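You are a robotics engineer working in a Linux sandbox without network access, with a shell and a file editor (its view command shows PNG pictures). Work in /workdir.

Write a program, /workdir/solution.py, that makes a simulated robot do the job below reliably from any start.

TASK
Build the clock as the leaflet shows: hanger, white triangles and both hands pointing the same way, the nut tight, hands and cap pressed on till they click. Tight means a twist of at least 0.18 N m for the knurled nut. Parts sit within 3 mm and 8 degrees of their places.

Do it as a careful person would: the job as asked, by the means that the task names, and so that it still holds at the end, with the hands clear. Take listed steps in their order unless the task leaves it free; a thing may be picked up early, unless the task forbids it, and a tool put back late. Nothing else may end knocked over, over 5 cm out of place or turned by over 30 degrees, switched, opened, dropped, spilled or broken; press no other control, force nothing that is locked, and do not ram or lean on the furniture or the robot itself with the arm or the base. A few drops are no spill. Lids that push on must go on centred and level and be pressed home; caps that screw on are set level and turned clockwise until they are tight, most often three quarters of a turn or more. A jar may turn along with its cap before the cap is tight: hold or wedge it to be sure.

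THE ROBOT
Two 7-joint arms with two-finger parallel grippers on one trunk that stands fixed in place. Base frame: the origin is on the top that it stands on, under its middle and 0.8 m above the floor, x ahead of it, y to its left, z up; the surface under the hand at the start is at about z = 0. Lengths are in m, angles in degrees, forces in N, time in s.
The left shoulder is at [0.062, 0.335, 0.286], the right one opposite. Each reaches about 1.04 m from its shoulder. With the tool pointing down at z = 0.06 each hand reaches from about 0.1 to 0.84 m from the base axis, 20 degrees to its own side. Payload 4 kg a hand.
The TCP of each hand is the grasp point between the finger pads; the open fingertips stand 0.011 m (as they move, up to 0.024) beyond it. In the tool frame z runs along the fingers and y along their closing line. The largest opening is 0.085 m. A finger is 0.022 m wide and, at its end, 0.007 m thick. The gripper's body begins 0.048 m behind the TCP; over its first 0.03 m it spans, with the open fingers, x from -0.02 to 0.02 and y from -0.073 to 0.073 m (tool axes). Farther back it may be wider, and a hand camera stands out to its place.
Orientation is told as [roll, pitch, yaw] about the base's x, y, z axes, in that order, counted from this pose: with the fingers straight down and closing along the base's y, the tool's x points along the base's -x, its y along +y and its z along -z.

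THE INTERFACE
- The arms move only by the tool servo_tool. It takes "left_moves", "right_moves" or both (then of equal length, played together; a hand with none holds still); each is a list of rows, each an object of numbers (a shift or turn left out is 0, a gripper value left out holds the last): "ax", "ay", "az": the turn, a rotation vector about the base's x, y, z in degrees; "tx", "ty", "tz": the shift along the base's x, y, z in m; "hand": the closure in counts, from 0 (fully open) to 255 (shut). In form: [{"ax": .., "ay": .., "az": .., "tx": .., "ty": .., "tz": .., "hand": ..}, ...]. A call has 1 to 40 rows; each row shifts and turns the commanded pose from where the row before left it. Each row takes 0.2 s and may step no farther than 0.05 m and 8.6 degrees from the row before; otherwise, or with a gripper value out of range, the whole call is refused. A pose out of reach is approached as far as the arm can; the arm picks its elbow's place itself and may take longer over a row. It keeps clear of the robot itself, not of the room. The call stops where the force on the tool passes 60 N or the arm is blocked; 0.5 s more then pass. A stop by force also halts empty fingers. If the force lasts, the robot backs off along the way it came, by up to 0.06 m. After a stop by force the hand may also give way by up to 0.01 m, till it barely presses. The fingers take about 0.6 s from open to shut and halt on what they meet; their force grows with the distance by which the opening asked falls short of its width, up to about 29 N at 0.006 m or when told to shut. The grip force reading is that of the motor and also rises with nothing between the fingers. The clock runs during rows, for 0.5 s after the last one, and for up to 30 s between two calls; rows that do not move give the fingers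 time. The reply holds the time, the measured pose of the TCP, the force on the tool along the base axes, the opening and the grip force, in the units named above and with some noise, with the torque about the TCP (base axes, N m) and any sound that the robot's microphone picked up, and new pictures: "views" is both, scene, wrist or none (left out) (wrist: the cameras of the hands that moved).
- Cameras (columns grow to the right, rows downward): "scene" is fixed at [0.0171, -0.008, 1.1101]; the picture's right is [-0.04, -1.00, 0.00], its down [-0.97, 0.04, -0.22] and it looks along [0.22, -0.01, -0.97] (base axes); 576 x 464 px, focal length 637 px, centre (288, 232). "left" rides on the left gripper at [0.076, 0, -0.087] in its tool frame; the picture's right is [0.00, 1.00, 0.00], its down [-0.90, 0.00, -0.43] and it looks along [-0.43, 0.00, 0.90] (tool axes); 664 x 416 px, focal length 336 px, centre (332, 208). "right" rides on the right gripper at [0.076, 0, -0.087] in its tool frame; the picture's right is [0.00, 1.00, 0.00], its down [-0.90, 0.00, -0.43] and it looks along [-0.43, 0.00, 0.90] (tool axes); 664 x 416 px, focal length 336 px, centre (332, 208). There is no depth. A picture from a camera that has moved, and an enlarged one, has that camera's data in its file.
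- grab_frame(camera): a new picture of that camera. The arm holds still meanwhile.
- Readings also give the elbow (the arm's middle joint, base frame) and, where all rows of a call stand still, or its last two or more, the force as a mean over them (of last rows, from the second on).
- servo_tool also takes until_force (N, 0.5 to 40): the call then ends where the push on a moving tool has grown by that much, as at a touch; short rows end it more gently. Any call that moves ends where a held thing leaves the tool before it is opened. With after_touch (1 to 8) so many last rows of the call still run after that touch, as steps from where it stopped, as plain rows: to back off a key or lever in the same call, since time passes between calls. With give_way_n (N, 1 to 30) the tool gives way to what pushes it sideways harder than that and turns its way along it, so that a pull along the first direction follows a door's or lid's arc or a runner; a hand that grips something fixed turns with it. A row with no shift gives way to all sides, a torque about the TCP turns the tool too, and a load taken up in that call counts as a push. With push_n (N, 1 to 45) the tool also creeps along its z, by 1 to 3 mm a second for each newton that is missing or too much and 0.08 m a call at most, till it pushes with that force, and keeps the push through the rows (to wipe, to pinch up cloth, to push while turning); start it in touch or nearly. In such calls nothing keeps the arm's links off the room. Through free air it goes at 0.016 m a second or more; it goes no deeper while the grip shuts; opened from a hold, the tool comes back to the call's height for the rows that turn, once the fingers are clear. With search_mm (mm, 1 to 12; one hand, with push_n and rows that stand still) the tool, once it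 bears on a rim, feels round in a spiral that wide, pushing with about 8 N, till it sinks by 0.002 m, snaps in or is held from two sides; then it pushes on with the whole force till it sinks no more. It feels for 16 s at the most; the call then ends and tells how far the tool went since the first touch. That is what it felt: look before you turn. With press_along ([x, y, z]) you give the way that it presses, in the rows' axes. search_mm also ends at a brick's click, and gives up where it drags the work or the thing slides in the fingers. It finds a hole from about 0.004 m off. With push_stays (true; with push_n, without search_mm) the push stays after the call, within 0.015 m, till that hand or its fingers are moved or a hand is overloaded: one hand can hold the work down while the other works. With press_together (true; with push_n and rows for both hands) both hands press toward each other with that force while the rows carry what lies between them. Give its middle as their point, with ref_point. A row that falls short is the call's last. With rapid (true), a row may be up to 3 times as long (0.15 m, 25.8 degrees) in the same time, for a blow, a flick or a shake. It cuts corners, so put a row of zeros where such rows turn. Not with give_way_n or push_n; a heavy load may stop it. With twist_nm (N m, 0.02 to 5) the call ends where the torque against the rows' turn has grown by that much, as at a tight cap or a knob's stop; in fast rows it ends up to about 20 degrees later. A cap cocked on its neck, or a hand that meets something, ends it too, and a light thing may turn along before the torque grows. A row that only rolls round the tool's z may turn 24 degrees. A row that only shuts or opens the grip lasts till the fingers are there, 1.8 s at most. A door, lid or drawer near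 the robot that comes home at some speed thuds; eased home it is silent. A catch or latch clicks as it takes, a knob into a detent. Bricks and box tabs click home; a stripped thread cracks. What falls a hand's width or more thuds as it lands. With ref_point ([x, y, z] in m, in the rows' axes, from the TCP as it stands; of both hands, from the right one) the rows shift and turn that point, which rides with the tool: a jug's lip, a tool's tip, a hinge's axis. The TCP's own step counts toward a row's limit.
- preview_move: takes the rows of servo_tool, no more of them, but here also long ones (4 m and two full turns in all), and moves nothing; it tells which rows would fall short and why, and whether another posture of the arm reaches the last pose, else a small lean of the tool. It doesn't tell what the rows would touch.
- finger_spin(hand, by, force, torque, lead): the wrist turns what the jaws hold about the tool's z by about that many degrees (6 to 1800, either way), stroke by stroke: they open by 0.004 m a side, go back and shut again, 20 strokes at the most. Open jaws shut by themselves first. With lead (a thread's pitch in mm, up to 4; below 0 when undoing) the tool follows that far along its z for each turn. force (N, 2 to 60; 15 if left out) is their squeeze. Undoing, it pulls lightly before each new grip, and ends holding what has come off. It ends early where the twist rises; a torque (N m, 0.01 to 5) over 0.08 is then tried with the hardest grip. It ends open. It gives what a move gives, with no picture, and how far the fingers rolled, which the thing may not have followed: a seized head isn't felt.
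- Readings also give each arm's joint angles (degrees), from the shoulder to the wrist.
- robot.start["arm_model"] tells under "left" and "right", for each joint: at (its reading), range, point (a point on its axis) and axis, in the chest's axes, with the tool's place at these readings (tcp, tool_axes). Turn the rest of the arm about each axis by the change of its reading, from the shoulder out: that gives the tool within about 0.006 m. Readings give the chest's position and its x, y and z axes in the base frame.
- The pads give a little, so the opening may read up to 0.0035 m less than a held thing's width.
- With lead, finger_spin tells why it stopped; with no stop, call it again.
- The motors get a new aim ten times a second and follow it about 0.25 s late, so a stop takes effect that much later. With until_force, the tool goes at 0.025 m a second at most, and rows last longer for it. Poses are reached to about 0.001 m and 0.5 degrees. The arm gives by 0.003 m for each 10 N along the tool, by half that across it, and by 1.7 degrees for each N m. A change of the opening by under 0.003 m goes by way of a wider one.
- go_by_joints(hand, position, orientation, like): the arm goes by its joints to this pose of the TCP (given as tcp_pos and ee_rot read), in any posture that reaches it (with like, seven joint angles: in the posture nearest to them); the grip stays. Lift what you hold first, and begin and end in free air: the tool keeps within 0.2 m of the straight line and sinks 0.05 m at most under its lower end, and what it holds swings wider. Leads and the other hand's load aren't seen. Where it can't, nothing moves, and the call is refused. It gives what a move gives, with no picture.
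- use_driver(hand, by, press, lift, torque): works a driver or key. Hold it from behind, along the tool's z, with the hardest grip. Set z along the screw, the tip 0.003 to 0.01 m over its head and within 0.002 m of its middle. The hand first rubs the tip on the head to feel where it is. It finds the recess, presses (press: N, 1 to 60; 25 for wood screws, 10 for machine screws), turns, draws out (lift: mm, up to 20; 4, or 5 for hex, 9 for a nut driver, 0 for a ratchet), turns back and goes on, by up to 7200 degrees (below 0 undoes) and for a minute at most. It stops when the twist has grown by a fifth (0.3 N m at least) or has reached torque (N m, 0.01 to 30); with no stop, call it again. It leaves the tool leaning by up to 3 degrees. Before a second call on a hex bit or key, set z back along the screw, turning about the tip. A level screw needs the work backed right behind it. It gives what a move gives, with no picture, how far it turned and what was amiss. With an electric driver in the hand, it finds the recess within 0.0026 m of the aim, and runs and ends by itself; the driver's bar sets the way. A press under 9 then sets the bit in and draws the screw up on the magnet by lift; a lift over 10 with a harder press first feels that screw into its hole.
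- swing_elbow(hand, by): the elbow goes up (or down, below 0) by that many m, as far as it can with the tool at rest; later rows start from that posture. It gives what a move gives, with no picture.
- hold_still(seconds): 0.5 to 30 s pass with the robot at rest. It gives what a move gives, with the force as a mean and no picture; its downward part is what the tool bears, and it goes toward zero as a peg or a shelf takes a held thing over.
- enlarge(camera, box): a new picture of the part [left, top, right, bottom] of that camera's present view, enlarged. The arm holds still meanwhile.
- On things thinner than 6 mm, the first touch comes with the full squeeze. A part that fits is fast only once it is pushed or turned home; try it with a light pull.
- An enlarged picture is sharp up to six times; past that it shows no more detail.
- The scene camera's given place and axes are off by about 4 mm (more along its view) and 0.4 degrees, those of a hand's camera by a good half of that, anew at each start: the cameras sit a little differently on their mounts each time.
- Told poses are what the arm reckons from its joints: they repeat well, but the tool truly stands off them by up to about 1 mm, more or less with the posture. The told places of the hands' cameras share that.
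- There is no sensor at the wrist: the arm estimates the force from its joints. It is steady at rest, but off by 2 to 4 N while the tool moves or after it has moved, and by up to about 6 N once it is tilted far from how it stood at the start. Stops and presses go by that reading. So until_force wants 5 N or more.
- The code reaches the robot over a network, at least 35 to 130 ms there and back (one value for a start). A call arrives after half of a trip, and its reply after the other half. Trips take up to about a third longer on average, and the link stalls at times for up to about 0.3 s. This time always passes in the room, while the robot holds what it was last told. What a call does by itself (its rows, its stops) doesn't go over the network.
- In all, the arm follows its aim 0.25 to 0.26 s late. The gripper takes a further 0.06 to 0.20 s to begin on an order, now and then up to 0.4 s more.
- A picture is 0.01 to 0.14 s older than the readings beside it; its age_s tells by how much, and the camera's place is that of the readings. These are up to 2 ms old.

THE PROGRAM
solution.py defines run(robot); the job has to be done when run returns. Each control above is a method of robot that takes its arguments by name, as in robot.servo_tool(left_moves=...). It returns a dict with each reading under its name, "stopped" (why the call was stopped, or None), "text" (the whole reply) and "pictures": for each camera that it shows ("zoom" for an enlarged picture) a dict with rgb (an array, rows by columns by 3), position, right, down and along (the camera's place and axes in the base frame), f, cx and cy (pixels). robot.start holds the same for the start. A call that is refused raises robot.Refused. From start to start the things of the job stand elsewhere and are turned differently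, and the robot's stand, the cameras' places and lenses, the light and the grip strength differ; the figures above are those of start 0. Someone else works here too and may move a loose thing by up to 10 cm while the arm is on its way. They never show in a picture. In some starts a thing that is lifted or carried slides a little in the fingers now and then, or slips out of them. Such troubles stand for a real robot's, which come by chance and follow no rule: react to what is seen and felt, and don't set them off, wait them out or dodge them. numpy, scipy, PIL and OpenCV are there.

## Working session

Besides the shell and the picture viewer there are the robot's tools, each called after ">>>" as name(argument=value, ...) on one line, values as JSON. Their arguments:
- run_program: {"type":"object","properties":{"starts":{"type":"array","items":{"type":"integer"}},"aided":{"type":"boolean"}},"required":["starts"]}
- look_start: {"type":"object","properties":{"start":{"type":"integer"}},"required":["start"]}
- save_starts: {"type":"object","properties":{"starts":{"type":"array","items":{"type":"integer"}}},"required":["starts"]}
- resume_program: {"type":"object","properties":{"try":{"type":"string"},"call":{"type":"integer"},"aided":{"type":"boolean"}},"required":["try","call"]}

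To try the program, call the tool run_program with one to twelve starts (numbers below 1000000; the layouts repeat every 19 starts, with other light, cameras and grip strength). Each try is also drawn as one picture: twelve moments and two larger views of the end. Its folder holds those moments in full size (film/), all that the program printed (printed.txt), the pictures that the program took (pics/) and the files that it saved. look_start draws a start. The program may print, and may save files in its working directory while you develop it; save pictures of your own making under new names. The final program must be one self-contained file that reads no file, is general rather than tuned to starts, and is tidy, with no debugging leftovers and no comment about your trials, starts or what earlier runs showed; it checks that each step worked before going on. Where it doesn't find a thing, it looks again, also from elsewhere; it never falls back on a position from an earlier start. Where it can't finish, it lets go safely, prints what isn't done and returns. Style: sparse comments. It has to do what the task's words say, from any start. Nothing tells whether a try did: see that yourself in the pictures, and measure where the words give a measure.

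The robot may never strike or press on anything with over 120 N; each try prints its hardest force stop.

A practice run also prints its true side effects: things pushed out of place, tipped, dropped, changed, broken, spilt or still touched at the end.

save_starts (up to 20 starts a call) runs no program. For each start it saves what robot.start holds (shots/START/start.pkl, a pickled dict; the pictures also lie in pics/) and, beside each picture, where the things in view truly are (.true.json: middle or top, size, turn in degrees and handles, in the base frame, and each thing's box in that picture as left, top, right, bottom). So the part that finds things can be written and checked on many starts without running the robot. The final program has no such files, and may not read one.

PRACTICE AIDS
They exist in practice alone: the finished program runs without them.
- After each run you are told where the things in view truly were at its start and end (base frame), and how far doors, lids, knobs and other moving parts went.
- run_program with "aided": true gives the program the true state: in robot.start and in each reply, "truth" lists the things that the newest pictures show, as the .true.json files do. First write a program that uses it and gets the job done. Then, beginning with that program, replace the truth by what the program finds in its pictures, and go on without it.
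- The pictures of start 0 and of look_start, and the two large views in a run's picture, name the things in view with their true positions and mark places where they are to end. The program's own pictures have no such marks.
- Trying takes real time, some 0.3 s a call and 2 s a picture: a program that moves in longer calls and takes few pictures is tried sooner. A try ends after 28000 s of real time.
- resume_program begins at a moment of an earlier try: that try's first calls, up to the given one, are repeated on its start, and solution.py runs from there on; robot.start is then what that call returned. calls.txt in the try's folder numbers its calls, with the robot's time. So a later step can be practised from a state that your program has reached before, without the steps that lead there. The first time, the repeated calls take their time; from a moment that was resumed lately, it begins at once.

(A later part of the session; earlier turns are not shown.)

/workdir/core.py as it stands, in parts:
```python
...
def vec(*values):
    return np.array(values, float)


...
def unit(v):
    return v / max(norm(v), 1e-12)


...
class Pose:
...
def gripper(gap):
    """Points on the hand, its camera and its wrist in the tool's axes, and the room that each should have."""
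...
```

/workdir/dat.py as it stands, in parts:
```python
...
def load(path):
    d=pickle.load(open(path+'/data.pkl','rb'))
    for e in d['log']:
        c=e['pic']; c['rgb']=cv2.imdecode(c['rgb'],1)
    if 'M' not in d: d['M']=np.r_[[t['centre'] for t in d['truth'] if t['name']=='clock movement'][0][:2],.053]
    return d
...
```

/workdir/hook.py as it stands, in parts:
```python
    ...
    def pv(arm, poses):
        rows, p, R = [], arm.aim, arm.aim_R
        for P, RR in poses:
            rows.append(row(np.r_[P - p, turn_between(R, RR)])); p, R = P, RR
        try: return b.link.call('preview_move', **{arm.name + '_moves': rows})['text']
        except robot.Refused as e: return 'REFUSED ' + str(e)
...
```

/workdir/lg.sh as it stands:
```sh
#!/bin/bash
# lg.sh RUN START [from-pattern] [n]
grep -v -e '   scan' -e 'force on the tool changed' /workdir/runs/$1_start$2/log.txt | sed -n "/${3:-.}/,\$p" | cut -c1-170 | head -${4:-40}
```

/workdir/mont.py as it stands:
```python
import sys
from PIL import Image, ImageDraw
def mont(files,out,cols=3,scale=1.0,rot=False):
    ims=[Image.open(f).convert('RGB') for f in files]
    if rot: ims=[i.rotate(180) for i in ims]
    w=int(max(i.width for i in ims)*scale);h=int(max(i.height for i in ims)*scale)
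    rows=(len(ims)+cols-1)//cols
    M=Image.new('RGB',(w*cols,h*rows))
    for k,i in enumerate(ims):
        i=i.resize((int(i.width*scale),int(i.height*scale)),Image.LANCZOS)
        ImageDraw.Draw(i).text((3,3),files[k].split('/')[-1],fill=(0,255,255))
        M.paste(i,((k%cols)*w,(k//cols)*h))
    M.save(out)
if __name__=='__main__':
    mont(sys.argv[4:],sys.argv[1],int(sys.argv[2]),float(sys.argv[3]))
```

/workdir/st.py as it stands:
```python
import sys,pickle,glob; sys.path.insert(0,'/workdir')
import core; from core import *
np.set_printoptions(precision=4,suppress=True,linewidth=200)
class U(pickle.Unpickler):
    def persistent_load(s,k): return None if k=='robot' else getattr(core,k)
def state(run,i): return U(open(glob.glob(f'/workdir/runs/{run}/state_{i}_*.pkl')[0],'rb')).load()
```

>>> run_program(starts=[6])

```text
start 6: the program ran to its end; ended at 67 s after 203 calls; force stops 0; side effects: none; picture: runs/032_start6/film.png
truly, at the start (base frame, m): clock hanger middle [0.453, -0.045, 0.018], turned 0.0 degrees; rubber washer middle [0.217, 0.07, 0.019], turned -90.0 degrees; poured clock face middle [0.4, 0.19, 0.062], turned -90.0 degrees; steel washer middle [0.217, 0.005, 0.018], turned -90.0 degrees; hour stud middle [0.474, -0.141, 0.017], turned -20.0 degrees; hour stud middle [0.351, -0.126, 0.017], turned 14.0 degrees; hour stud middle [0.269, 0.13, 0.017], turned 97.0 degrees; hour stud middle [0.351, 0.086, 0.017], turned -78.0 degrees; knurled nut middle [0.182, -0.11, 0.014], turned 151.0 degrees; hour hand middle [0.129, -0.055, 0.005], turned 99.0 degrees; minute hand middle [0.146, 0.201, 0.005], turned -125.0 degrees; centre cap middle [0.377, -0.213, 0.015], turned -4.0 degrees; clock leaflet middle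 [0.595, 0.05, 0.133], turned -90.0 degrees; clock kit board middle [0.335, 0.04, 0.03], turned -90.0 degrees; clock movement middle [0.335, -0.01, 0.07], turned -90.0 degrees; cup of magenta paint middle [0.416, -0.272, 0.024], turned -90.0 degrees
truly, at the end (base frame, m): clock hanger middle [0.453, -0.045, 0.018], turned 0.0 degrees; rubber washer middle [0.217, 0.07, 0.019], turned -90.0 degrees; poured clock face middle [0.4, 0.19, 0.062], turned -90.0 degrees; steel washer middle [0.217, 0.005, 0.018], turned -90.0 degrees; hour stud middle [0.474, -0.141, 0.017], turned -20.0 degrees; hour stud middle [0.351, -0.126, 0.017], turned 14.0 degrees; hour stud middle [0.269, 0.13, 0.017], turned 97.0 degrees; hour stud middle [0.351, 0.086, 0.017], turned -78.0 degrees; knurled nut middle [0.182, -0.11, 0.014], turned 151.0 degrees; hour hand middle [0.129, -0.055, 0.005], turned 99.0 degrees; minute hand middle [0.146, 0.201, 0.005], turned -125.0 degrees; centre cap middle [0.377, -0.213, 0.015], turned -4.0 degrees; wet coaster middle [0.295, 0.505, 0.063], turned 110.0 degrees; wet coaster middle [0.285, 0.635, 0.063], turned 70.0 degrees; clock movement middle [0.335, -0.01, 0.07], turned -90.0 degrees; yoghurt pot middle [0.295, 0.505, 0.03], turned 30.0 degrees
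('left', 0, 10, 0, 0.03) left hand would fall short: row 2 (row 2: the arm would meet the robot's body; short by 0.156 m and 0.0 degrees; no clear posture reaches the last pose from here)
('left', 0, 10, 0, 0.13) left hand would fall short: row 2 (row 2: the arm would meet the other arm; short by 0.157 m and 0.0 degrees; no clear posture reaches the last pose from here)
('left', 0, 10, 15, 0.03) left hand would fall short: row 2 (row 2: the arm would meet the robot's body; short by 0.125 m and 0.0 degrees; no clear posture reaches the last pose from here)
```

```bash
cd /workdir && python - <<'E'
import pickle,re,numpy as np
out,m=pickle.load(open('runs/032_start6/pv.pkl','rb'))
for n,yaw,a,lean,z,p0,p1,R,t,q,q2 in out:
    s=re.findall(r'row (\d): ([^;]*); short by ([\d.]+) m and ([\d.]+)',t)
    print(n[0],yaw,a,lean,z,[(r,w.replace('the arm would meet ','')[:22],d,dg) for r,w,d,dg in s] or t[:80],end='\n' if z>.1 else '  |  ')
E
```

```text
l 0 10 0 0.03 [('2', "the robot's body", '0.156', '0.0')]  |  l 0 10 0 0.13 [('2', 'the other arm', '0.157', '0.0')]
l 0 10 15 0.03 [('2', "the robot's body", '0.125', '0.0')]  |  l 0 10 15 0.13 [('2', 'the other arm', '0.131', '0.0')]
l 0 10 30 0.03 [('2', "the robot's body", '0.092', '0.0')]  |  l 0 10 30 0.13 [('2', 'the other arm', '0.098', '0.0')]
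l 0 10 45 0.03 [('1', 'joint 4 at its end (1 ', '0.032', '4.0')]  |  l 0 10 45 0.13 [('1', 'joint 4 at its end (1 ', '0.038', '7.0')]
l 0 45 0 0.03 [('2', "the robot's body", '0.131', '0.0')]  |  l 0 45 0 0.13 [('2', 'the other arm', '0.141', '0.0')]
l 0 45 15 0.03 [('2', "the robot's body", '0.095', '0.0')]  |  l 0 45 15 0.13 [('2', 'the other arm', '0.102', '0.0')]
l 0 45 30 0.03 [('2', "the robot's body", '0.093', '0.0')]  |  l 0 45 30 0.13 [('2', "the robot's body", '0.093', '0.0')]
l 0 45 45 0.03 [('2', "the robot's body", '0.089', '0.0')]  |  l 0 45 45 0.13 [('2', "the robot's body", '0.089', '0.0')]
l 0 80 0 0.03 [('2', "the robot's body", '0.128', '0.0')]  |  l 0 80 0 0.13 [('2', "the robot's body", '0.128', '0.0')]
l 0 80 15 0.03 [('2', "the robot's body", '0.117', '0.0')]  |  l 0 80 15 0.13 [('2', "the robot's body", '0.117', '0.0')]
l 0 80 30 0.03 [('2', "the robot's body", '0.104', '0.0')]  |  l 0 80 30 0.13 [('2', "the robot's body", '0.104', '0.0')]
l 0 80 45 0.03 [('1', 'joint 4 at its end (1 ', '0.054', '7.0')]  |  l 0 80 45 0.13 [('1', 'joint 4 at its end (1 ', '0.026', '4.0')]
l 90 10 0 0.03 [('2', "the robot's body", '0.134', '0.0')]  |  l 90 10 0 0.13 [('2', "the robot's body", '0.134', '0.0')]
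l 90 10 15 0.03 [('2', "the robot's body", '0.121', '0.0')]  |  l 90 10 15 0.13 [('2', "the robot's body", '0.121', '0.0')]
l 90 10 30 0.03 [('2', "the robot's body", '0.108', '0.0')]  |  l 90 10 30 0.13 [('2', "the robot's body", '0.108', '0.0')]
l 90 10 45 0.03 [('1', 'joint 4 at its end (1 ', '0.031', '4.0')]  |  l 90 10 45 0.13 [('1', 'joint 4 at its end (1 ', '0.036', '7.0')]
l 90 45 0 0.03 [('2', "the robot's body", '0.134', '0.0')]  |  l 90 45 0 0.13 [('2', 'the other arm', '0.146', '0.0')]
l 90 45 15 0.03 [('2', "the robot's body", '0.095', '0.0')]  |  l 90 45 15 0.13 [('2', 'the other arm', '0.106', '0.0')]
l 90 45 30 0.03 [('2', "the robot's body", '0.089', '0.0')]  |  l 90 45 30 0.13 [('2', "the robot's body", '0.089', '0.0')]
l 90 45 45 0.03 [('2', "the robot's body", '0.085', '0.0')]  |  l 90 45 45 0.13 [('2', "the robot's body", '0.085', '0.0')]
l 90 80 0 0.03 [('2', "the robot's body", '0.15', '0.0')]  |  l 90 80 0 0.13 [('2', 'the other arm', '0.155', '0.0')]
l 90 80 15 0.03 [('2', "the robot's body", '0.12', '0.0')]  |  l 90 80 15 0.13 [('2', 'the other arm', '0.125', '0.0')]
l 90 80 30 0.03 [('2', "the robot's body", '0.087', '0.0')]  |  l 90 80 30 0.13 [('2', 'the other arm', '0.092', '0.0')]
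l 90 80 45 0.03 [('1', 'joint 4 at its end (1 ', '0.054', '7.0')]  |  l 90 80 45 0.13 [('1', 'joint 4 at its end (1 ', '0.025', '4.0')]
l 180 10 0 0.03 [('2', 'the other arm', '0.114', '0.0')]  |  l 180 10 0 0.13 [('2', 'the other arm', '0.118', '0.0')]
l 180 10 15 0.03 [('2', "the robot's body", '0.09', '0.0')]  |  l 180 10 15 0.13 [('2', 'the other arm', '0.09', '0.0')]
l 180 10 30 0.03 [('2', "the robot's body", '0.064', '0.0')]  |  l 180 10 30 0.13 [('2', 'the other arm', '0.066', '0.0')]
l 180 10 45 0.03 [('1', 'joint 4 at its end (1 ', '0.031', '4.0')]  |  l 180 10 45 0.13 [('1', 'joint 4 at its end (1 ', '0.036', '7.0')]
l 180 45 0 0.03 [('2', 'the other arm', '0.114', '0.0')]  |  l 180 45 0 0.13 [('2', 'the other arm', '0.105', '0.0')]
l 180 45 15 0.03 [('2', "the robot's body", '0.095', '0.0')]  |  l 180 45 15 0.13 [('2', "the robot's body", '0.095', '0.0')]
l 180 45 30 0.03 [('2', "the robot's body", '0.093', '0.0')]  |  l 180 45 30 0.13 [('2', "the robot's body", '0.093', '0.0')]
l 180 45 45 0.03 [('2', "the robot's body", '0.089', '0.0')]  |  l 180 45 45 0.13 [('2', "the robot's body", '0.089', '0.0')]
l 180 80 0 0.03 [('2', "the robot's body", '0.128', '0.0')]  |  l 180 80 0 0.13 [('2', "the robot's body", '0.128', '0.0')]
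l 180 80 15 0.03 [('2', "the robot's body", '0.115', '0.0')]  |  l 180 80 15 0.13 [('2', "the robot's body", '0.117', '0.0')]
l 180 80 30 0.03 [('2', "the robot's body", '0.104', '0.0')]  |  l 180 80 30 0.13 [('2', "the robot's body", '0.104', '0.0')]
l 180 80 45 0.03 [('1', 'joint 4 at its end (1 ', '0.05', '6.0')]  |  l 180 80 45 0.13 [('1', 'joint 4 at its end (1 ', '0.03', '4.0')]
l -90 10 0 0.03 [('2', "the robot's body", '0.134', '0.0')]  |  l -90 10 0 0.13 [('2', "the robot's body", '0.134', '0.0')]
l -90 10 15 0.03 [('2', "the robot's body", '0.121', '0.0')]  |  l -90 10 15 0.13 [('2', "the robot's body", '0.121', '0.0')]
l -90 10 30 0.03 [('2', "the robot's body", '0.108', '0.0')]  |  l -90 10 30 0.13 [('2', "the robot's body", '0.108', '0.0')]
l -90 10 45 0.03 [('1', 'joint 4 at its end (1 ', '0.031', '4.0')]  |  l -90 10 45 0.13 [('1', 'joint 4 at its end (1 ', '0.036', '7.0')]
l -90 45 0 0.03 [('2', 'the other arm', '0.114', '0.0')]  |  l -90 45 0 0.13 [('2', 'the other arm', '0.106', '0.0')]
l -90 45 15 0.03 [('2', "the robot's body", '0.089', '0.0')]  |  l -90 45 15 0.13 [('2', "the robot's body", '0.09', '0.0')]
l -90 45 30 0.03 [('2', "the robot's body", '0.089', '0.0')]  |  l -90 45 30 0.13 [('2', "the robot's body", '0.089', '0.0')]
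l -90 45 45 0.03 [('2', "the robot's body", '0.085', '0.0')]  |  l -90 45 45 0.13 [('2', "the robot's body", '0.085', '0.0')]
l -90 80 0 0.03 [('2', "the robot's body", '0.108', '0.0')]  |  l -90 80 0 0.13 [('2', 'the other arm', '0.112', '0.0')]
l -90 80 15 0.03 [('2', "the robot's body", '0.085', '0.0')]  |  l -90 80 15 0.13 [('2', 'the other arm', '0.088', '0.0')]
l -90 80 30 0.03 [('2', "the robot's body", '0.058', '0.0')]  |  l -90 80 30 0.13 [('2', 'the other arm', '0.063', '0.0')]
l -90 80 45 0.03 [('1', 'joint 4 at its end (1 ', '0.06', '7.0')]  |  l -90 80 45 0.13 [('1', 'joint 4 at its end (1 ', '0.033', '5.0')]
r 0 10 15 0.03 [('2', 'joint 4 at its end (1 ', '0.152', '0.0')]  |  r 0 10 15 0.13 [('2', "the robot's body", '0.128', '0.0')]
r 0 10 30 0.03 [('2', "the robot's body", '0.093', '0.0')]  |  r 0 10 30 0.13 [('2', "the robot's body", '0.093', '0.0')]
r 0 10 45 0.03 [('2', "the robot's body", '0.064', '0.0')]  |  r 0 10 45 0.13 [('2', "the robot's body", '0.064', '0.0')]
r 0 10 60 0.03 [('2', "the robot's body", '0.063', '0.0')]  |  r 0 10 60 0.13 [('2', "the robot's body", '0.063', '0.0')]
r 0 45 15 0.03 [('2', 'joint 4 at its end (1 ', '0.152', '0.0')]  |  r 0 45 15 0.13 [('2', "the robot's body", '0.107', '0.0')]
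r 0 45 30 0.03 [('2', "the robot's body", '0.093', '0.0')]  |  r 0 45 30 0.13 [('2', "the robot's body", '0.093', '0.0')]
r 0 45 45 0.03 [('2', "the robot's body", '0.089', '0.0')]  |  r 0 45 45 0.13 [('2', "the robot's body", '0.089', '0.0')]
r 0 45 60 0.03 [('2', "the robot's body", '0.083', '0.0')]  |  r 0 45 60 0.13 [('2', "the robot's body", '0.083', '0.0')]
r 0 80 15 0.03 [('2', 'joint 4 at its end (1 ', '0.152', '0.0')]  |  r 0 80 15 0.13 [('2', "the robot's body", '0.117', '0.0')]
r 0 80 30 0.03 [('2', "the robot's body", '0.104', '0.0')]  |  r 0 80 30 0.13 [('2', "the robot's body", '0.104', '0.0')]
r 0 80 45 0.03 [('2', "the robot's body", '0.274', '0.0')]  |  r 0 80 45 0.13 [('2', "the robot's body", '0.096', '0.0')]
r 0 80 60 0.03 [('2', "the robot's body", '0.264', '0.0')]  |  r 0 80 60 0.13 [('2', "the robot's body", '0.087', '0.0')]
r 90 10 15 0.03 [('2', 'joint 4 at its end (1 ', '0.156', '0.0')]  |  r 90 10 15 0.13 [('2', "the robot's body", '0.121', '0.0')]
r 90 10 30 0.03 [('2', "the robot's body", '0.108', '0.0')]  |  r 90 10 30 0.13 [('2', "the robot's body", '0.108', '0.0')]
r 90 10 45 0.03 [('2', "the robot's body", '0.101', '0.0')]  |  r 90 10 45 0.13 [('2', "the robot's body", '0.102', '0.0')]
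r 90 10 60 0.03 [('2', "the robot's body", '0.092', '0.0')]  |  r 90 10 60 0.13 [('2', "the robot's body", '0.093', '0.0')]
r 90 45 15 0.03 [('2', 'joint 4, 7 at its end ', '0.154', '0.0')]  |  r 90 45 15 0.13 [('2', 'joint 4 at its end (1 ', '0.108', '0.0')]
r 90 45 30 0.03 [('2', "the robot's body", '0.088', '0.0')]  |  r 90 45 30 0.13 [('2', "the robot's body", '0.087', '0.0')]
r 90 45 45 0.03 [('2', "the robot's body", '0.083', '0.0')]  |  r 90 45 45 0.13 [('2', "the robot's body", '0.083', '0.0')]
r 90 45 60 0.03 [('2', "the robot's body", '0.077', '0.0')]  |  r 90 45 60 0.13 [('2', "the robot's body", '0.077', '0.0')]
r 90 80 15 0.03 [('2', 'joint 4 at its end (1 ', '0.159', '0.0')]  |  r 90 80 15 0.13 [('2', "the robot's body", '0.12', '0.0')]
r 90 80 30 0.03 [('2', 'joint 4 at its end (1 ', '0.089', '0.0')]  |  r 90 80 30 0.13 [('2', "the robot's body", '0.086', '0.0')]
r 90 80 45 0.03 [('2', "the robot's body", '0.057', '0.0')]  |  r 90 80 45 0.13 [('2', "the robot's body", '0.054', '0.0')]
r 90 80 60 0.03 [('1', "the robot's body", '0.003', '0.0')]  |  r 90 80 60 0.13 [('2', "the robot's body", '0.048', '0.0')]
r 180 10 15 0.03 [('2', 'joint 4 at its end (1 ', '0.155', '0.0')]  |  r 180 10 15 0.13 [('2', 'joint 4 at its end (1 ', '0.11', '0.0')]
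r 180 10 30 0.03 [('2', 'joint 4 at its end (1 ', '0.08', '0.0')]  |  r 180 10 30 0.13 [('2', "the robot's body", '0.066', '0.0')]
r 180 10 45 0.03 [('2', "the robot's body", '0.064', '0.0')]  |  r 180 10 45 0.13 [('2', "the robot's body", '0.064', '0.0')]
r 180 10 60 0.03 [('2', "the robot's body", '0.063', '0.0')]  |  r 180 10 60 0.13 [('2', "the robot's body", '0.063', '0.0')]
r 180 45 15 0.03 [('2', 'joint 4 at its end (1 ', '0.152', '0.0')]  |  r 180 45 15 0.13 [('2', 'joint 4 at its end (1 ', '0.108', '0.0')]
r 180 45 30 0.03 [('2', "the robot's body", '0.093', '0.0')]  |  r 180 45 30 0.13 [('2', "the robot's body", '0.093', '0.0')]
r 180 45 45 0.03 [('2', "the robot's body", '0.089', '0.0')]  |  r 180 45 45 0.13 [('2', "the robot's body", '0.089', '0.0')]
r 180 45 60 0.03 [('2', "the robot's body", '0.082', '0.0')]  |  r 180 45 60 0.13 [('2', "the robot's body", '0.083', '0.0')]
r 180 80 15 0.03 [('2', 'joint 4 at its end (1 ', '0.152', '0.0')]  |  r 180 80 15 0.13 [('2', "the robot's body", '0.117', '0.0')]
r 180 80 30 0.03 [('2', "the robot's body", '0.104', '0.0')]  |  r 180 80 30 0.13 [('2', "the robot's body", '0.104', '0.0')]
r 180 80 45 0.03 [('2', "the robot's body", '0.096', '0.0')]  |  r 180 80 45 0.13 [('2', "the robot's body", '0.096', '0.0')]
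r 180 80 60 0.03 [('2', "the robot's body", '0.087', '0.0')]  |  r 180 80 60 0.13 [('2', "the robot's body", '0.087', '0.0')]
r -90 10 15 0.03 [('2', 'joint 4 at its end (1 ', '0.155', '0.0')]  |  r -90 10 15 0.13 [('2', "the robot's body", '0.121', '0.0')]
r -90 10 30 0.03 [('2', "the robot's body", '0.108', '0.0')]  |  r -90 10 30 0.13 [('2', "the robot's body", '0.108', '0.0')]
r -90 10 45 0.03 [('2', "the robot's body", '0.102', '0.0')]  |  r -90 10 45 0.13 [('2', "the robot's body", '0.102', '0.0')]
r -90 10 60 0.03 [('2', "the robot's body", '0.093', '0.0')]  |  r -90 10 60 0.13 [('2', "the robot's body", '0.093', '0.0')]
r -90 45 15 0.03 [('2', 'joint 4 at its end (1 ', '0.152', '0.0')]  |  r -90 45 15 0.13 [('2', 'joint 4 at its end (1 ', '0.108', '0.0')]
r -90 45 30 0.03 [('2', "the robot's body", '0.089', '0.0')]  |  r -90 45 30 0.13 [('2', "the robot's body", '0.089', '0.0')]
r -90 45 45 0.03 [('2', "the robot's body", '0.085', '0.0')]  |  r -90 45 45 0.13 [('2', "the robot's body", '0.085', '0.0')]
r -90 45 60 0.03 [('2', "the robot's body", '0.077', '0.0')]  |  r -90 45 60 0.13 [('2', "the robot's body", '0.077', '0.0')]
r -90 80 15 0.03 [('2', 'joint 4 at its end (1 ', '0.152', '0.0')]  |  r -90 80 15 0.13 [('2', 'joint 4 at its end (1 ', '0.106', '0.0')]
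r -90 80 30 0.03 [('2', 'joint 4 at its end (1 ', '0.081', '0.0')]  |  r -90 80 30 0.13 [('2', "the robot's body", '0.064', '0.0')]
r -90 80 45 0.03 [('2', "the robot's body", '0.05', '0.0')]  |  r -90 80 45 0.13 [('2', "the robot's body", '0.05', '0.0')]
r -90 80 60 0.03 [('1', "the robot's body", '0.003', '0.0')]  |  r -90 80 60 0.13 [('2', "the robot's body", '0.048', '0.0')]
```

```bash
cd /workdir && cat > t_pv.py <<'E'
from st import *
out,m=pickle.load(open('runs/032_start6/pv.pkl','rb'))
col=vec(.06,-.33,0)
D=[]
for n,yaw,a,lean,z,p0,p1,R,t,q,q2 in out:
    s=re.findall(r'row (\d): ([^;]*); short by ([\d.]+) m and ([\d.]+)',t)
    if s and s[0][0]=='2' and 'meet' in s[0][1] and float(s[0][2])<.2:
        p=p1+unit(p0-p1)*float(s[0][2])
        pts,room=gripper(.085); P=Pose(p,R)(pts)
        d=np.hypot(*(P-col)[:,:2].T); i=d.argmin()
        D.append((n,yaw,a,lean,z,s[0][1][19:28],p,R))
        if z>.1 and n=='left' or lean==60 and z>.1: print(n[0],yaw,a,lean,z,s[0][1][19:28],round(d[i],3),pts[i].round(3), round(P[i,2],2))
if __name__=='__main__':
    pickle.dump(D,open('pvD.pkl','wb'))
E
python t_pv.py
```

```text
l 0 10 0 0.13 the other 0.06 [ 0.095 -0.03  -0.084] 0.21
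l 0 10 15 0.13 the other 0.059 [ 0.095 -0.03  -0.084] 0.24
l 0 10 30 0.13 the other 0.056 [ 0.095 -0.03  -0.084] 0.25
l 0 45 0 0.13 the other 0.07 [ 0.095 -0.03  -0.084] 0.21
l 0 45 15 0.13 the other 0.06 [ 0.095 -0.03  -0.084] 0.23
l 0 45 30 0.13 the robot 0.058 [ 0.011 -0.05   0.01 ] 0.14
l 0 45 45 0.13 the robot 0.058 [ 0.011 -0.05   0.01 ] 0.15
l 0 80 0 0.13 the robot 0.048 [ 0.014 -0.078 -0.054] 0.18
l 0 80 15 0.13 the robot 0.054 [ 0.014 -0.075 -0.038] 0.19
l 0 80 30 0.13 the robot 0.055 [ 0.011 -0.05   0.01 ] 0.15
l 90 10 0 0.13 the robot 0.054 [ 0.014  0.078 -0.054] 0.18
l 90 10 15 0.13 the robot 0.058 [ 0.014  0.075 -0.038] 0.19
l 90 10 30 0.13 the robot 0.059 [0.011 0.05  0.01 ] 0.15
l 90 45 0 0.13 the other 0.074 [ 0.095  0.03  -0.084] 0.21
l 90 45 15 0.13 the other 0.063 [ 0.095  0.03  -0.084] 0.23
l 90 45 30 0.13 the robot 0.054 [0.011 0.05  0.01 ] 0.14
l 90 45 45 0.13 the robot 0.055 [0.011 0.05  0.01 ] 0.15
l 90 80 0 0.13 the other 0.058 [ 0.095  0.03  -0.084] 0.21
l 90 80 15 0.13 the other 0.053 [ 0.095  0.03  -0.084] 0.24
l 90 80 30 0.13 the other 0.05 [ 0.095  0.03  -0.084] 0.25
l 180 10 0 0.13 the other 0.077 [-0.042  0.    -0.139] 0.27
l 180 10 15 0.13 the other 0.076 [-0.038  0.01  -0.09 ] 0.23
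l 180 10 30 0.13 the other 0.06 [-0.011  0.042  0.01 ] 0.13
l 180 45 0 0.13 the other 0.044 [-0.038  0.05  -0.09 ] 0.22
l 180 45 15 0.13 the robot 0.058 [-0.011  0.05   0.01 ] 0.13
l 180 45 30 0.13 the robot 0.058 [-0.011  0.05   0.01 ] 0.14
l 180 45 45 0.13 the robot 0.058 [-0.011  0.05   0.01 ] 0.15
l 180 80 0 0.13 the robot 0.048 [-0.014  0.078 -0.054] 0.18
l 180 80 15 0.13 the robot 0.054 [-0.014  0.075 -0.038] 0.19
l 180 80 30 0.13 the robot 0.055 [-0.011  0.05   0.01 ] 0.15
l -90 10 0 0.13 the robot 0.054 [-0.014 -0.078 -0.054] 0.18
l -90 10 15 0.13 the robot 0.058 [-0.014 -0.075 -0.038] 0.19
l -90 10 30 0.13 the robot 0.059 [-0.011 -0.05   0.01 ] 0.15
l -90 45 0 0.13 the other 0.045 [-0.038 -0.05  -0.09 ] 0.22
l -90 45 15 0.13 the robot 0.053 [-0.011 -0.05   0.01 ] 0.13
l -90 45 30 0.13 the robot 0.054 [-0.011 -0.05   0.01 ] 0.14
l -90 45 45 0.13 the robot 0.055 [-0.011 -0.05   0.01 ] 0.15
l -90 80 0 0.13 the other 0.071 [-0.042  0.    -0.139] 0.27
l -90 80 15 0.13 the other 0.074 [-0.038 -0.01  -0.09 ] 0.23
l -90 80 30 0.13 the other 0.058 [-0.011 -0.042  0.01 ] 0.13
r 0 10 60 0.13 the robot 0.06 [ 0.011 -0.042  0.01 ] 0.14
r 0 45 60 0.13 the robot 0.059 [ 0.011 -0.05   0.01 ] 0.16
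r 0 80 60 0.13 the robot 0.053 [ 0.011 -0.05   0.01 ] 0.17
r 90 10 60 0.13 the robot 0.059 [0.011 0.05  0.01 ] 0.17
r 90 45 60 0.13 the robot 0.054 [0.011 0.046 0.01 ] 0.16
r 90 80 60 0.13 the robot 0.05 [0.011 0.042 0.01 ] 0.14
r 180 10 60 0.13 the robot 0.06 [-0.011  0.042  0.01 ] 0.14
r 180 45 60 0.13 the robot 0.059 [-0.011  0.05   0.01 ] 0.16
r 180 80 60 0.13 the robot 0.053 [-0.011  0.05   0.01 ] 0.17
r -90 10 60 0.13 the robot 0.059 [-0.011 -0.05   0.01 ] 0.17
r -90 45 60 0.13 the robot 0.054 [-0.011 -0.046  0.01 ] 0.16
r -90 80 60 0.13 the robot 0.05 [-0.011 -0.042  0.01 ] 0.14
```

```bash
cd /workdir && ls runs/031_start114/dbg | grep spot | tail -8; f=$(ls runs/031_start114/dbg/*spot.jpg | tail -4); python mont.py m 2 0.8 $f; tail -20 runs/031_start114/log.txt | cut -c1-150; ./lg.sh 031 115 'DONE tighten' 70 | grep -v '   hand'
```

```text
068_spot.jpg
068_spot.pkl
069_spot.jpg
069_spot.pkl
070_spot.jpg
070_spot.pkl
071_spot.jpg
071_spot.pkl
   spot stud [ 0.1451 -0.1772  0.016 ] s0.89 t180
  grasp stud left cost 11.4 direct False slant 45 yaw -170 open 0.027 p [ 0.153  -0.1758  0.0257]
   spot stud [ 0.1464 -0.1768 -0.    ] s0.48 t0
Traceback (most recent call last):
  File "solution.py", line 2049, in run
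    try: step()
         ~~~~^^
  File "solution.py", line 1462, in <lambda>
    *((f'stud {i + 1}', lambda hole=hole: self.plug(hole)) for i, hole in enumerate(STUD_HOLES)),
                                          ~~~~~~~~~^^^^^^
  File "solution.py", line 1569, in plug
    self.install(STUD, self.bench.face @ Pose(hole), sight)
    ~~~~~~~~~~~~^^^^^^^^^^^^^^^^^^^^^^^^^^^^^^^^^^^^^^^^^^^
  File "solution.py", line 1574, in install
    arm, held = self.fetch(kind, goal)
                ~~~~~~~~~~^^^^^^^^^^^^
  File "solution.py", line 1435, in fetch
    raise Failed(f'the {kind.name} could not be picked up')
<run_path>.Failed: the stud could not be picked up

DONE tightening the nut 563.0 1168 cpu 44
  grasp stud left cost 0.3 direct True slant 0 yaw -160 open 0.027 p [ 0.4347 -0.1094  0.0404]
   spot stud [ 0.4335 -0.11    0.009 ] s0.94 t0
  grasp stud left cost 0.4 direct True slant 0 yaw -160 open 0.027 p [ 0.4335 -0.11    0.0404]
   spot stud [ 0.4334 -0.1099  0.009 ] s0.84 t0
   gripped gap 0.0135 force 25.1 at [ 0.0002 -0.0002  0.0003]
   hole left [ 0.08 -0.31 -0.  ] s0.83 [0.1  0.02 0.  ] s0.69
   stir from [ 0.53 -0.49] to -4.0 F [ 0.1 -0.2 -0.8] gap 0.0135
   insert (0, 0) short 2.5 rise 0.0 off [ 0.83 -0.29] F [ 0.1 -0.2 -0.8] gap 0.0135 []
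  seated stud off [ 0.3 -0.1  0. ] yaw -0.0 tilt 0.0 [0.91 0.66 0.24 0.11 0.07]
DONE stud 1 596.9 1224 cpu 46
  grasp stud left cost 0.4 direct True slant 0 yaw -160 open 0.027 p [ 0.2379 -0.325   0.0404]
   spot stud [ 0.2384 -0.3249  0.009 ] s0.87 t0
  grasp stud left cost 0.4 direct True slant 0 yaw -160 open 0.027 p [ 0.2384 -0.3249  0.0404]
   spot stud [ 0.2382 -0.325   0.009 ] s0.95 t0
   gripped gap 0.0135 force 29.4 at [ 0.0006 -0.     -0.0004]
   hole left [ 0.47 -0.26  0.  ] s0.82 [0.16 0.09 0.  ] s0.54
   stir from [-0.04  0.51] to -4.7 F [ 2.   0.8 -0.1] gap 0.0135
   insert (0, 0) short 1.7 rise 0.0 off [-0.64 -0.49] F [ 2.   0.8 -0.1] gap 0.0135 []
  seated stud off [-1.1  0.6  0.1] yaw 0.0 tilt 0.0 [0.65 0.18 0.27 0.11 0.15]
DONE stud 2 629.8 1278 cpu 47
  grasp stud left cost 0.4 direct True slant 0 yaw -60 open 0.027 p [ 0.2858 -0.04    0.0404]
   spot stud [ 0.2857 -0.0413  0.009 ] s0.96 t0
  grasp stud left cost 0.2 direct True slant 0 yaw -60 open 0.027 p [ 0.2857 -0.0413  0.0404]
   spot stud [ 0.2857 -0.0412  0.009 ] s0.95 t0
   gripped gap 0.0139 force 29.3 at [ 0.0002 -0.0003 -0.0003]
   hole left [ 0.2  -0.24  0.  ] s0.74 [-0.    0.01  0.  ] s0.68
   stir from [-0.02 -0.11] to -4.6 F [0.5 1.3 1.9] gap 0.0139
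   insert (0, 0) short 1.9 rise 0.0 off [ 0.48 -0.71] F [0.5 1.3 1.9] gap 0.0139 []
  seated stud off [-1.1 -0.3  0.1] yaw -0.0 tilt 0.0 [0.9  0.7  0.16 0.28 0.28]
DONE stud 3 665.4 1331 cpu 50
  grasp stud left cost 11.0 direct False slant 60 yaw 0 open 0.027 p [ 0.1425 -0.1666  0.0225]
   follow []
   OOR ['left hand out of reach, approached as far as the arm can: row 1 (row 1: the arm would meet the other arm; short by 0.036 m and 0.0 degrees)'] [array([100.3,  49.
   refused it found no way there; nothing moved
  shun
  grasp stud left cost 11.6 direct False slant 45 yaw -160 open 0.027 p [ 0.1471 -0.1694  0.0257]
   follow []
   OOR ['left hand out of reach, approached as far as the arm can: row 1 (row 1: the arm would meet the other arm; short by 0.038 m and 0.0 degrees)'] [array([100.3,  49.
   refused it found no way there; nothing moved
  shun
  grasp stud left cost 11.7 direct False slant 45 yaw 170 open 0.027 p [ 0.1467 -0.1653  0.0257]
   follow []
   OOR ['left hand out of reach, approached as far as the arm can: row 1 (row 1: the arm would meet the other arm; short by 0.038 m and 0.0 degrees)'] [array([100.3,  49.
   refused it found no way there; nothing moved
  shun
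  grasp stud left cost 11.8 direct False slant 45 yaw 30 open 0.027 p [ 0.1477 -0.1706  0.0257]
   follow []
   OOR ['left hand out of reach, approached as far as the arm can: row 1 (row 1: the arm would meet the other arm; short by 0.038 m and 0.0 degrees)'] [array([100.3,  49.
   refused it found no way there; nothing moved
  shun
  grasp stud left cost 12.1 direct False slant 0 yaw -10 open 0.027 p [ 0.1546 -0.1666  0.0246]
   follow []
   OOR ['left hand out of reach, approached as far as the arm can: row 1 (row 1: the arm would meet the other arm; short by 0.038 m and 0.0 degrees)'] [array([100.3,  49.
   spot stud [ 0.1537 -0.1671  0.016 ] s0.84 t180
  grasp stud left cost 11.9 direct False slant 0 yaw -10 open 0.027 p [ 0.1537 -0.1671  0.0246]
   spot stud [ 0.1537 -0.167   0.016 ] s0.90 t180
   gripped gap 0.0135 force 29.5 at [ 0.0002 -0.      0.0007]
   follow []Traceback (most recent call last):
    format = EXTENSION[ext]
             ~~~~~~~~~^^^^^
KeyError: ''

The above exception was the direct cause of the following exception:

Traceback (most recent call last):
  File "/workdir/mont.py", line 15, in <module>
    mont(sys.argv[4:],sys.argv[1],int(sys.argv[2]),float(sys.argv[3]))
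    ~~~~^^^^^^^^^^^^^^^^^^^^^^^^^^^^^^^^^^^^^^^^^^^^^^^^^^^^^^^^^^^^^^
  File "/workdir/mont.py", line 13, in mont
    M.save(out)
    ~~~~~~^^^^^
ValueError: unknown file extension: 
```

View /workdir/v/m.png

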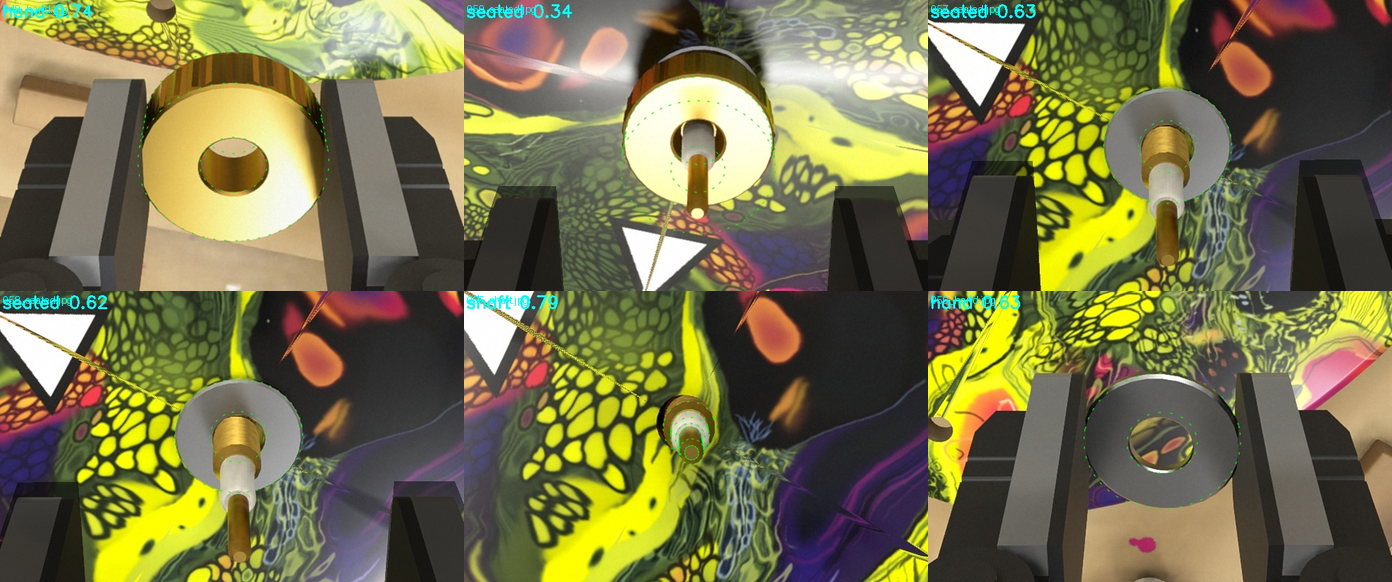

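```bash
cd /workdir && f=$(ls runs/031_start114/dbg/*spot.jpg | tail -2); python mont.py v/m.png 2 0.8 $f; ./lg.sh 031 115 'slant 0 yaw -10 open' 70 | grep -v -e OOR -e refused -e follow | cut -c1-150 | head -48
```

```text
  grasp stud left cost 12.1 direct False slant 0 yaw -10 open 0.027 p [ 0.1546 -0.1666  0.0246]
   spot stud [ 0.1537 -0.1671  0.016 ] s0.84 t180
  grasp stud left cost 11.9 direct False slant 0 yaw -10 open 0.027 p [ 0.1537 -0.1671  0.0246]
   spot stud [ 0.1537 -0.167   0.016 ] s0.90 t180
   gripped gap 0.0135 force 29.5 at [ 0.0002 -0.      0.0007]
   hand stud was [-0.2  0.   9.3] now [0.  0.1 9.3] steady z9.1 s0.71 free z9.2 s0.72 turn 0.5 gap 0.0135
   hand stud was [0.  0.1 9.3] now [0.  0.7 9.3] steady z9.4 s0.47 free z9.3 s0.69 turn 0.3 gap 0.0135
   hand stud was [0.  0.7 9.3] now [-0.   0.1  9.3] steady z9.4 s0.77 free z9.4 s0.77 turn 0.1 gap 0.0135
  set down stud [ 0.2481 -0.024   0.0247] tilt 112 short -0.0007
  grasp stud left cost 7.9 direct False slant 7 yaw 30 open 0.027 p [ 0.2583 -0.0179  0.0395]
   spot stud [ 0.2399 -0.0277  0.0101] s0.88 t47
  grasp stud right cost 5.4 direct True slant 38 yaw 147 open 0.027 p [ 0.2569 -0.0297  0.0387]
   spot stud [ 0.2396 -0.0286  0.0102] s0.93 t47
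  grasp stud right cost 3.9 direct True slant 38 yaw 147 open 0.027 p [ 0.2565 -0.0306  0.0387]
   spot stud [ 0.2397 -0.0286  0.0101] s0.86 t48
   gripped gap 0.0139 force 29.1 at [ 0.0009  0.0003 -0.0003]
   hand stud was [-3.8 -0.  33.3] now [-3.8  0.4 33.3] steady z32.9 s0.75 free z32.8 s0.76 turn 0.5 gap 0.0139
   hand stud was [-3.8  0.4 33.3] now [-3.8  0.4 33.3] steady z33.1 s0.73 free z33.0 s0.73 turn 0.2 gap 0.0139
   hole right [-0.3 -1.   0. ] s0.85 [-0.03 -0.1   0.  ] s0.69
   hand stud was [-3.8  0.4 33.3] now [-3.6  0.5 33.3] steady z32.9 s0.72 free z32.6 s0.73 turn 1.0 gap 0.0139
   stir from [-0.34  0.44] to -4.4 F [-0.2 -2.7  1. ] gap 0.0139
   insert (0, 0) short 2.1 rise 0.0 off [0.36 0.24] F [-0.2 -2.7  1. ] gap 0.0139 []
  seated stud off [-0.4 -1.1 -0. ] yaw -0.0 tilt 0.0 [0.89 0.16 0.4  0.22 0.08]
DONE stud 4 797.5 1500 cpu 75
  grasp hour hand right cost 0.6 direct True slant 0 yaw 83 open 0.028 p [0.0902 0.1076 0.0269]
   spot hour hand [ 0.09   0.107 -0.   ] s0.87 t0
  grasp hour hand right cost 0.3 direct True slant 0 yaw 83 open 0.028 p [0.09   0.107  0.0269]
   spot hour hand [ 0.0901  0.107  -0.    ] s0.78 t0
   gripped gap 0.0149 force 31.4 at [-0.0003  0.0006  0.0005]
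   hand hour hand was [-0.6  0.  27.4] now [-0.8  0.4 27.4] steady z27.7 s0.68 free z28.2 s0.72 turn 0.9 gap 0.0149
   hand hour hand was [-0.8  0.4 27.4] now [-0.8  0.3 27.4] steady z27.7 s0.76 free z27.9 s0.77 turn 0.2 gap 0.0149
   shaft [-1.17 -0.15 -0.  ] yaw 0.13 s0.67
   hand hour hand was [-0.8  0.3 27.4] now [-0.3  0.4 27.4] steady z27.7 s0.60 free z28.6 s0.67 turn 2.9 gap 0.0149
   stir from [0.2  0.05] to -4.6 F [0.2 1.2 0.7] gap 0.0149
   insert (0, 0) short -0.0 rise 0.0 off [0.5  0.25] F [-0.1 -1.3  2.1] gap 0.0149 ['snap']
   press 0.0015 at -0.0 F [-0.6 -2.1  3.9] ['snap']
  seated hour hand off [-0. -0.  0.] yaw -0.7 tilt 0.0 [0.7  0.48 0.3  0.22 0.23]
DONE hour hand 839.5 1558 cpu 79
  grasp minute hand right cost 0.4 direct True slant 0 yaw 89 open 0.028 p [0.2486 0.0676 0.0359]
   spot minute hand [0.2486 0.0663 0.009 ] s0.96 t0
  grasp minute hand right cost 0.3 direct True slant 0 yaw 89 open 0.028 p [0.2486 0.0663 0.0359]
   spot minute hand [0.2486 0.0661 0.009 ] s0.94 t0
   gripped gap 0.0149 force 31.9 at [0.0008 0.0001 0.0001]
   hand minute hand was [-0.2 -0.  27. ] now [ 0.3  0.3 27. ] steady z27.1 s0.83 free z27.7 s0.88 turn 1.7 gap 0.0149
   hand minute hand was [ 0.3  0.3 27. ] now [ 0.3  0.3 27. ] steady z27.5 s0.84 free z27.8 s0.86 turn 0.7 gap 0.0149
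   shaft [ 0.46 -0.18  0.  ] yaw 0.13 s0.79
   hand minute hand was [ 0.3  0.3 27. ] now [ 0.3  0.3 27. ] steady z27.1 s0.37 free z26.6 s0.79 turn 1.1 gap 0.0149
   stir from [ 0.07 -0.19] to -4.2 F [-0.4  0.4  1.3] gap 0.0149
```

View /workdir/v/m.png

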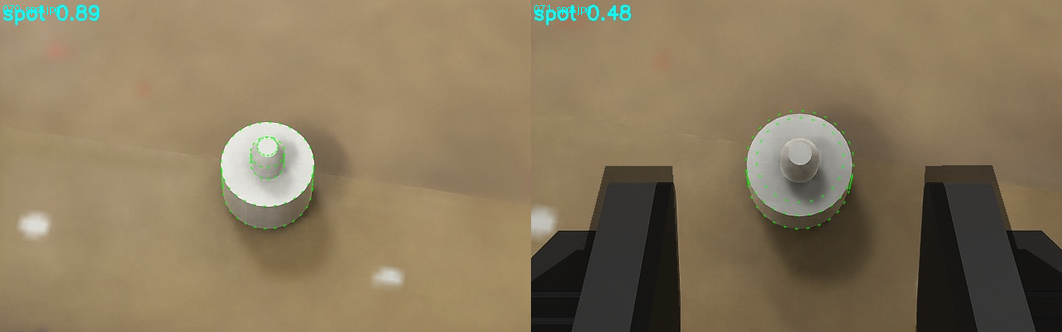

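```bash
cd /workdir && for s in 117 122 121; do echo == $s; ./lg.sh 031 $s 'DONE minute' 22 | grep -v -e grasp -e spot; grep -n -i -e snap -e click runs/031_start$s/calls.txt | head; done; echo; grep -h '   hand .*hand was' runs/031_start*/log.txt | sed -E 's/.*steady z[0-9.]+ s([0-9.]+) free z[0-9.]+ s([0-9.]+).*/\1\/\2/' | tr '\n' ' '; tail -5 runs/031_start117/calls.txt | cut -c1-200
```

```text
== 117
DONE minute hand 1570.5 3504 cpu 79
   gripped gap 0.0123 force 11.5 at [-0.0002  0.0005 -0.0002]
   hand cap was [-0.7  0.  25.2] now [-0.9 -0.  24.4] steady z24.7 s0.67 free z23.6 s0.74 turn 31.4! gap 0.0123
   hand cap was [-0.9 -0.  24.4] now [-0.9 -0.  24.4] steady z24.1 s0.76 free z23.7 s0.76 turn 0.8 gap 0.0123
   shaft [ 0.43 -0.01 -0.  ] yaw -0.70 s0.74
   hand cap was [-0.9 -0.  24.4] now [-0.8 -0.  24.4] steady z24.5 s0.78 free z24.1 s0.79 turn 0.1 gap 0.0123
   short left hand would fall short: row 1 (row 1: the arm would meet the other arm; short by 0.062 m and 0.0 degrees; no clear posture reaches the last pose from here; i
   follow []
   refused it found no way there; nothing moved
   hand cap was [-0.8 -0.  24.4] now [-0.9 -0.  24.4] steady z24.2 s0.76 free z23.6 s0.77 turn 0.7 gap 0.0123
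  set down cap [ 0.2156 -0.121   0.0142] tilt 0 short -0.0004
   gripped gap 0.0123 force 11.7 at [ 0.0007 -0.0004 -0.0001]
   hand cap was [-0.1 -0.  25.3] now [-0.3  0.1 25.3] steady z24.6 s0.65 free z24.1 s0.67 turn 0.5 gap 0.0123
   hand cap was [-0.3  0.1 25.3] now [-0.3  0.1 25.3] steady z24.8 s0.75 free z24.5 s0.75 turn 0.0 gap 0.0123
== 122
DONE minute hand 1087.5 2319 cpu 85
   gripped gap 0.0128 force 13.3 at [ 0.      0.0004 -0.0001]
   hand cap was [ 0.2  0.  25.2] now [-0.5 -0.2 25.2] steady z24.7 s0.69 free z24.3 s0.68 turn 0.5 gap 0.0128
   hand cap was [-0.5 -0.2 25.2] now [-0.5 -0.2 25.2] steady z24.8 s0.69 free z24.5 s0.68 turn 0.2 gap 0.0128
   shaft [ 0.66  0.77 -0.  ] yaw -0.15 s0.68
   hand cap was [-0.5 -0.2 25.2] now [-0.5 -0.2 25.2] steady z24.9 s0.76 free z24.8 s0.77 turn 0.3 gap 0.0128
   stir from [0.2  0.68] to -4.1 F [ 0.5 -1.3  1.6] gap 0.0128
   insert (0, 0) short 0.2 rise 0.0 off [ 0.3  -0.62] F [-0.4  0.3  5.8] gap 0.0128 []
   press 0.0015 at -1.0 F [-0.8  0.4  6.7] []
   press 0.003 at -1.4 F [-0.7 -0.5  8.8] []
   press 0.0045 at -2.2 F [-0.5  0.5 10.2] []
  seated cap off [-0.2 -0.5  0.1] yaw -0.0 tilt 0.1 [0.94 0.46 0.32 0.11 0.1 ]
DONE cap 1141.9 2415 cpu 90
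  face [ 0.3355 -0.1581  0.0581] yaw -6.43 s0.77
  seated stud off [-0.1 -0.4  0. ] yaw -0.0 tilt 0.0 [0.85 0.8  0.51 0.37 0.19]
  seated stud off [-0.1 -0.9  0.1] yaw -0.0 tilt 0.0 [0.83 0.82 0.28 0.28 0.13]
  seated stud off [-0.2 -0.8  0. ] yaw -0.0 tilt 0.0 [0.89 0.26 0.31 0.21 0.07]
  seated stud off [0.2 0.2 0. ] yaw -0.0 tilt 0.0 [0.8  0.24 0.25 0.11 0.08]
== 121
DONE minute hand 939.5 1718 cpu 70
   gripped gap 0.0128 force 29.0 at [0.0007 0.0006 0.0004]
   hand cap was [ 0.1  0.  25.8] now [ 0.   0.2 25.8] steady z25.2 s0.79 free z24.9 s0.78 turn 0.3 gap 0.0128
   hand cap was [ 0.   0.2 25.8] now [ 1.   0.2 25.8] steady z25.9 s0.75 free z25.9 s0.76 turn 0.4 gap 0.0128
   shaft [-0.45 -0.65 -0.  ] yaw 0.07 s0.72
   hand cap was [ 1.   0.2 25.8] now [ 1.   0.2 25.8] steady z26.0 s0.76 free z25.9 s0.78 turn 0.5 gap 0.0128
   stir from [ 0.56 -0.62] to -3.0 F [0.1 1.  3.3] gap 0.0128
   insert (0, 0) short 1.6 rise 0.0 off [0.16 0.18] F [-0.4  0.2  1.5] gap 0.0128 []
   press 0.0015 at 1.4 F [-1.5  1.2  7.7] []
   press 0.003 at 0.3 F [-1.9  2.1  9.6] ['snap']
  seated cap off [ 0.4 -0.2  0. ] yaw 0.0 tilt 0.0 [0.92 0.44 0.38 0.22 0.26]
DONE cap 976.9 1785 cpu 71
  face [0.3362 0.0375 0.0585] yaw -2.08 s0.80
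  seated stud off [-0.4 -0.1  0. ] yaw 0.0 tilt 0.0 [0.88 0.67 0.53 0.35 0.12]
  seated stud off [-0.  -0.2  0.1] yaw -0.0 tilt 0.0 [0.79 0.65 0.26 0.27 0.21]
  seated stud off [0.2 0.4 0. ] yaw -0.0 tilt 0.0 [0.85 0.24 0.34 0.1  0.17]
  seated stud off [0.2 0.5 0.1] yaw 0.0 tilt 0.0 [0.79 0.24 0.27 0.07 0.1 ]
  seated hour hand off [ 0.6 -0.3 12. ] yaw -5.8 tilt 0.1 [0.37 0.33 0.38 0.46 0.28]

0.68/0.72 0.76/0.77 0.60/0.67 0.83/0.88 0.84/0.86 0.37/0.79 0.88/0.88 0.83/0.85 0.83/0.82 0.77/0.79 0.69/0.72 0.65/0.68 0.84/0.87 0.85/0.85 0.79/0.79 0.28/0.59 0.28/0.59 0.57/0.68 0.59/0.64 0.56/0.62 0.28/0.32 0.26/0.42 0.30/0.48 0.52/0.70 0.48/0.69 0.53/0.69 0.43/0.60 0.43/0.57 0.48/0.57 0.48/0.64 0.60/0.63 0.12/0.15 0.44/0.58 0.45/0.56 0.58/0.63 0.56/0.70 0.56/0.68 0.80/0.88 0.82/0.87 0.85/0.90 0.73/0.75 0.22/0.43 705 1665.6 s enlarge
706 1666.3 s enlarge
707 1668.3 s hold_still
708 1669.3 s servo_tool
709 1675.6 s servo_tool
```

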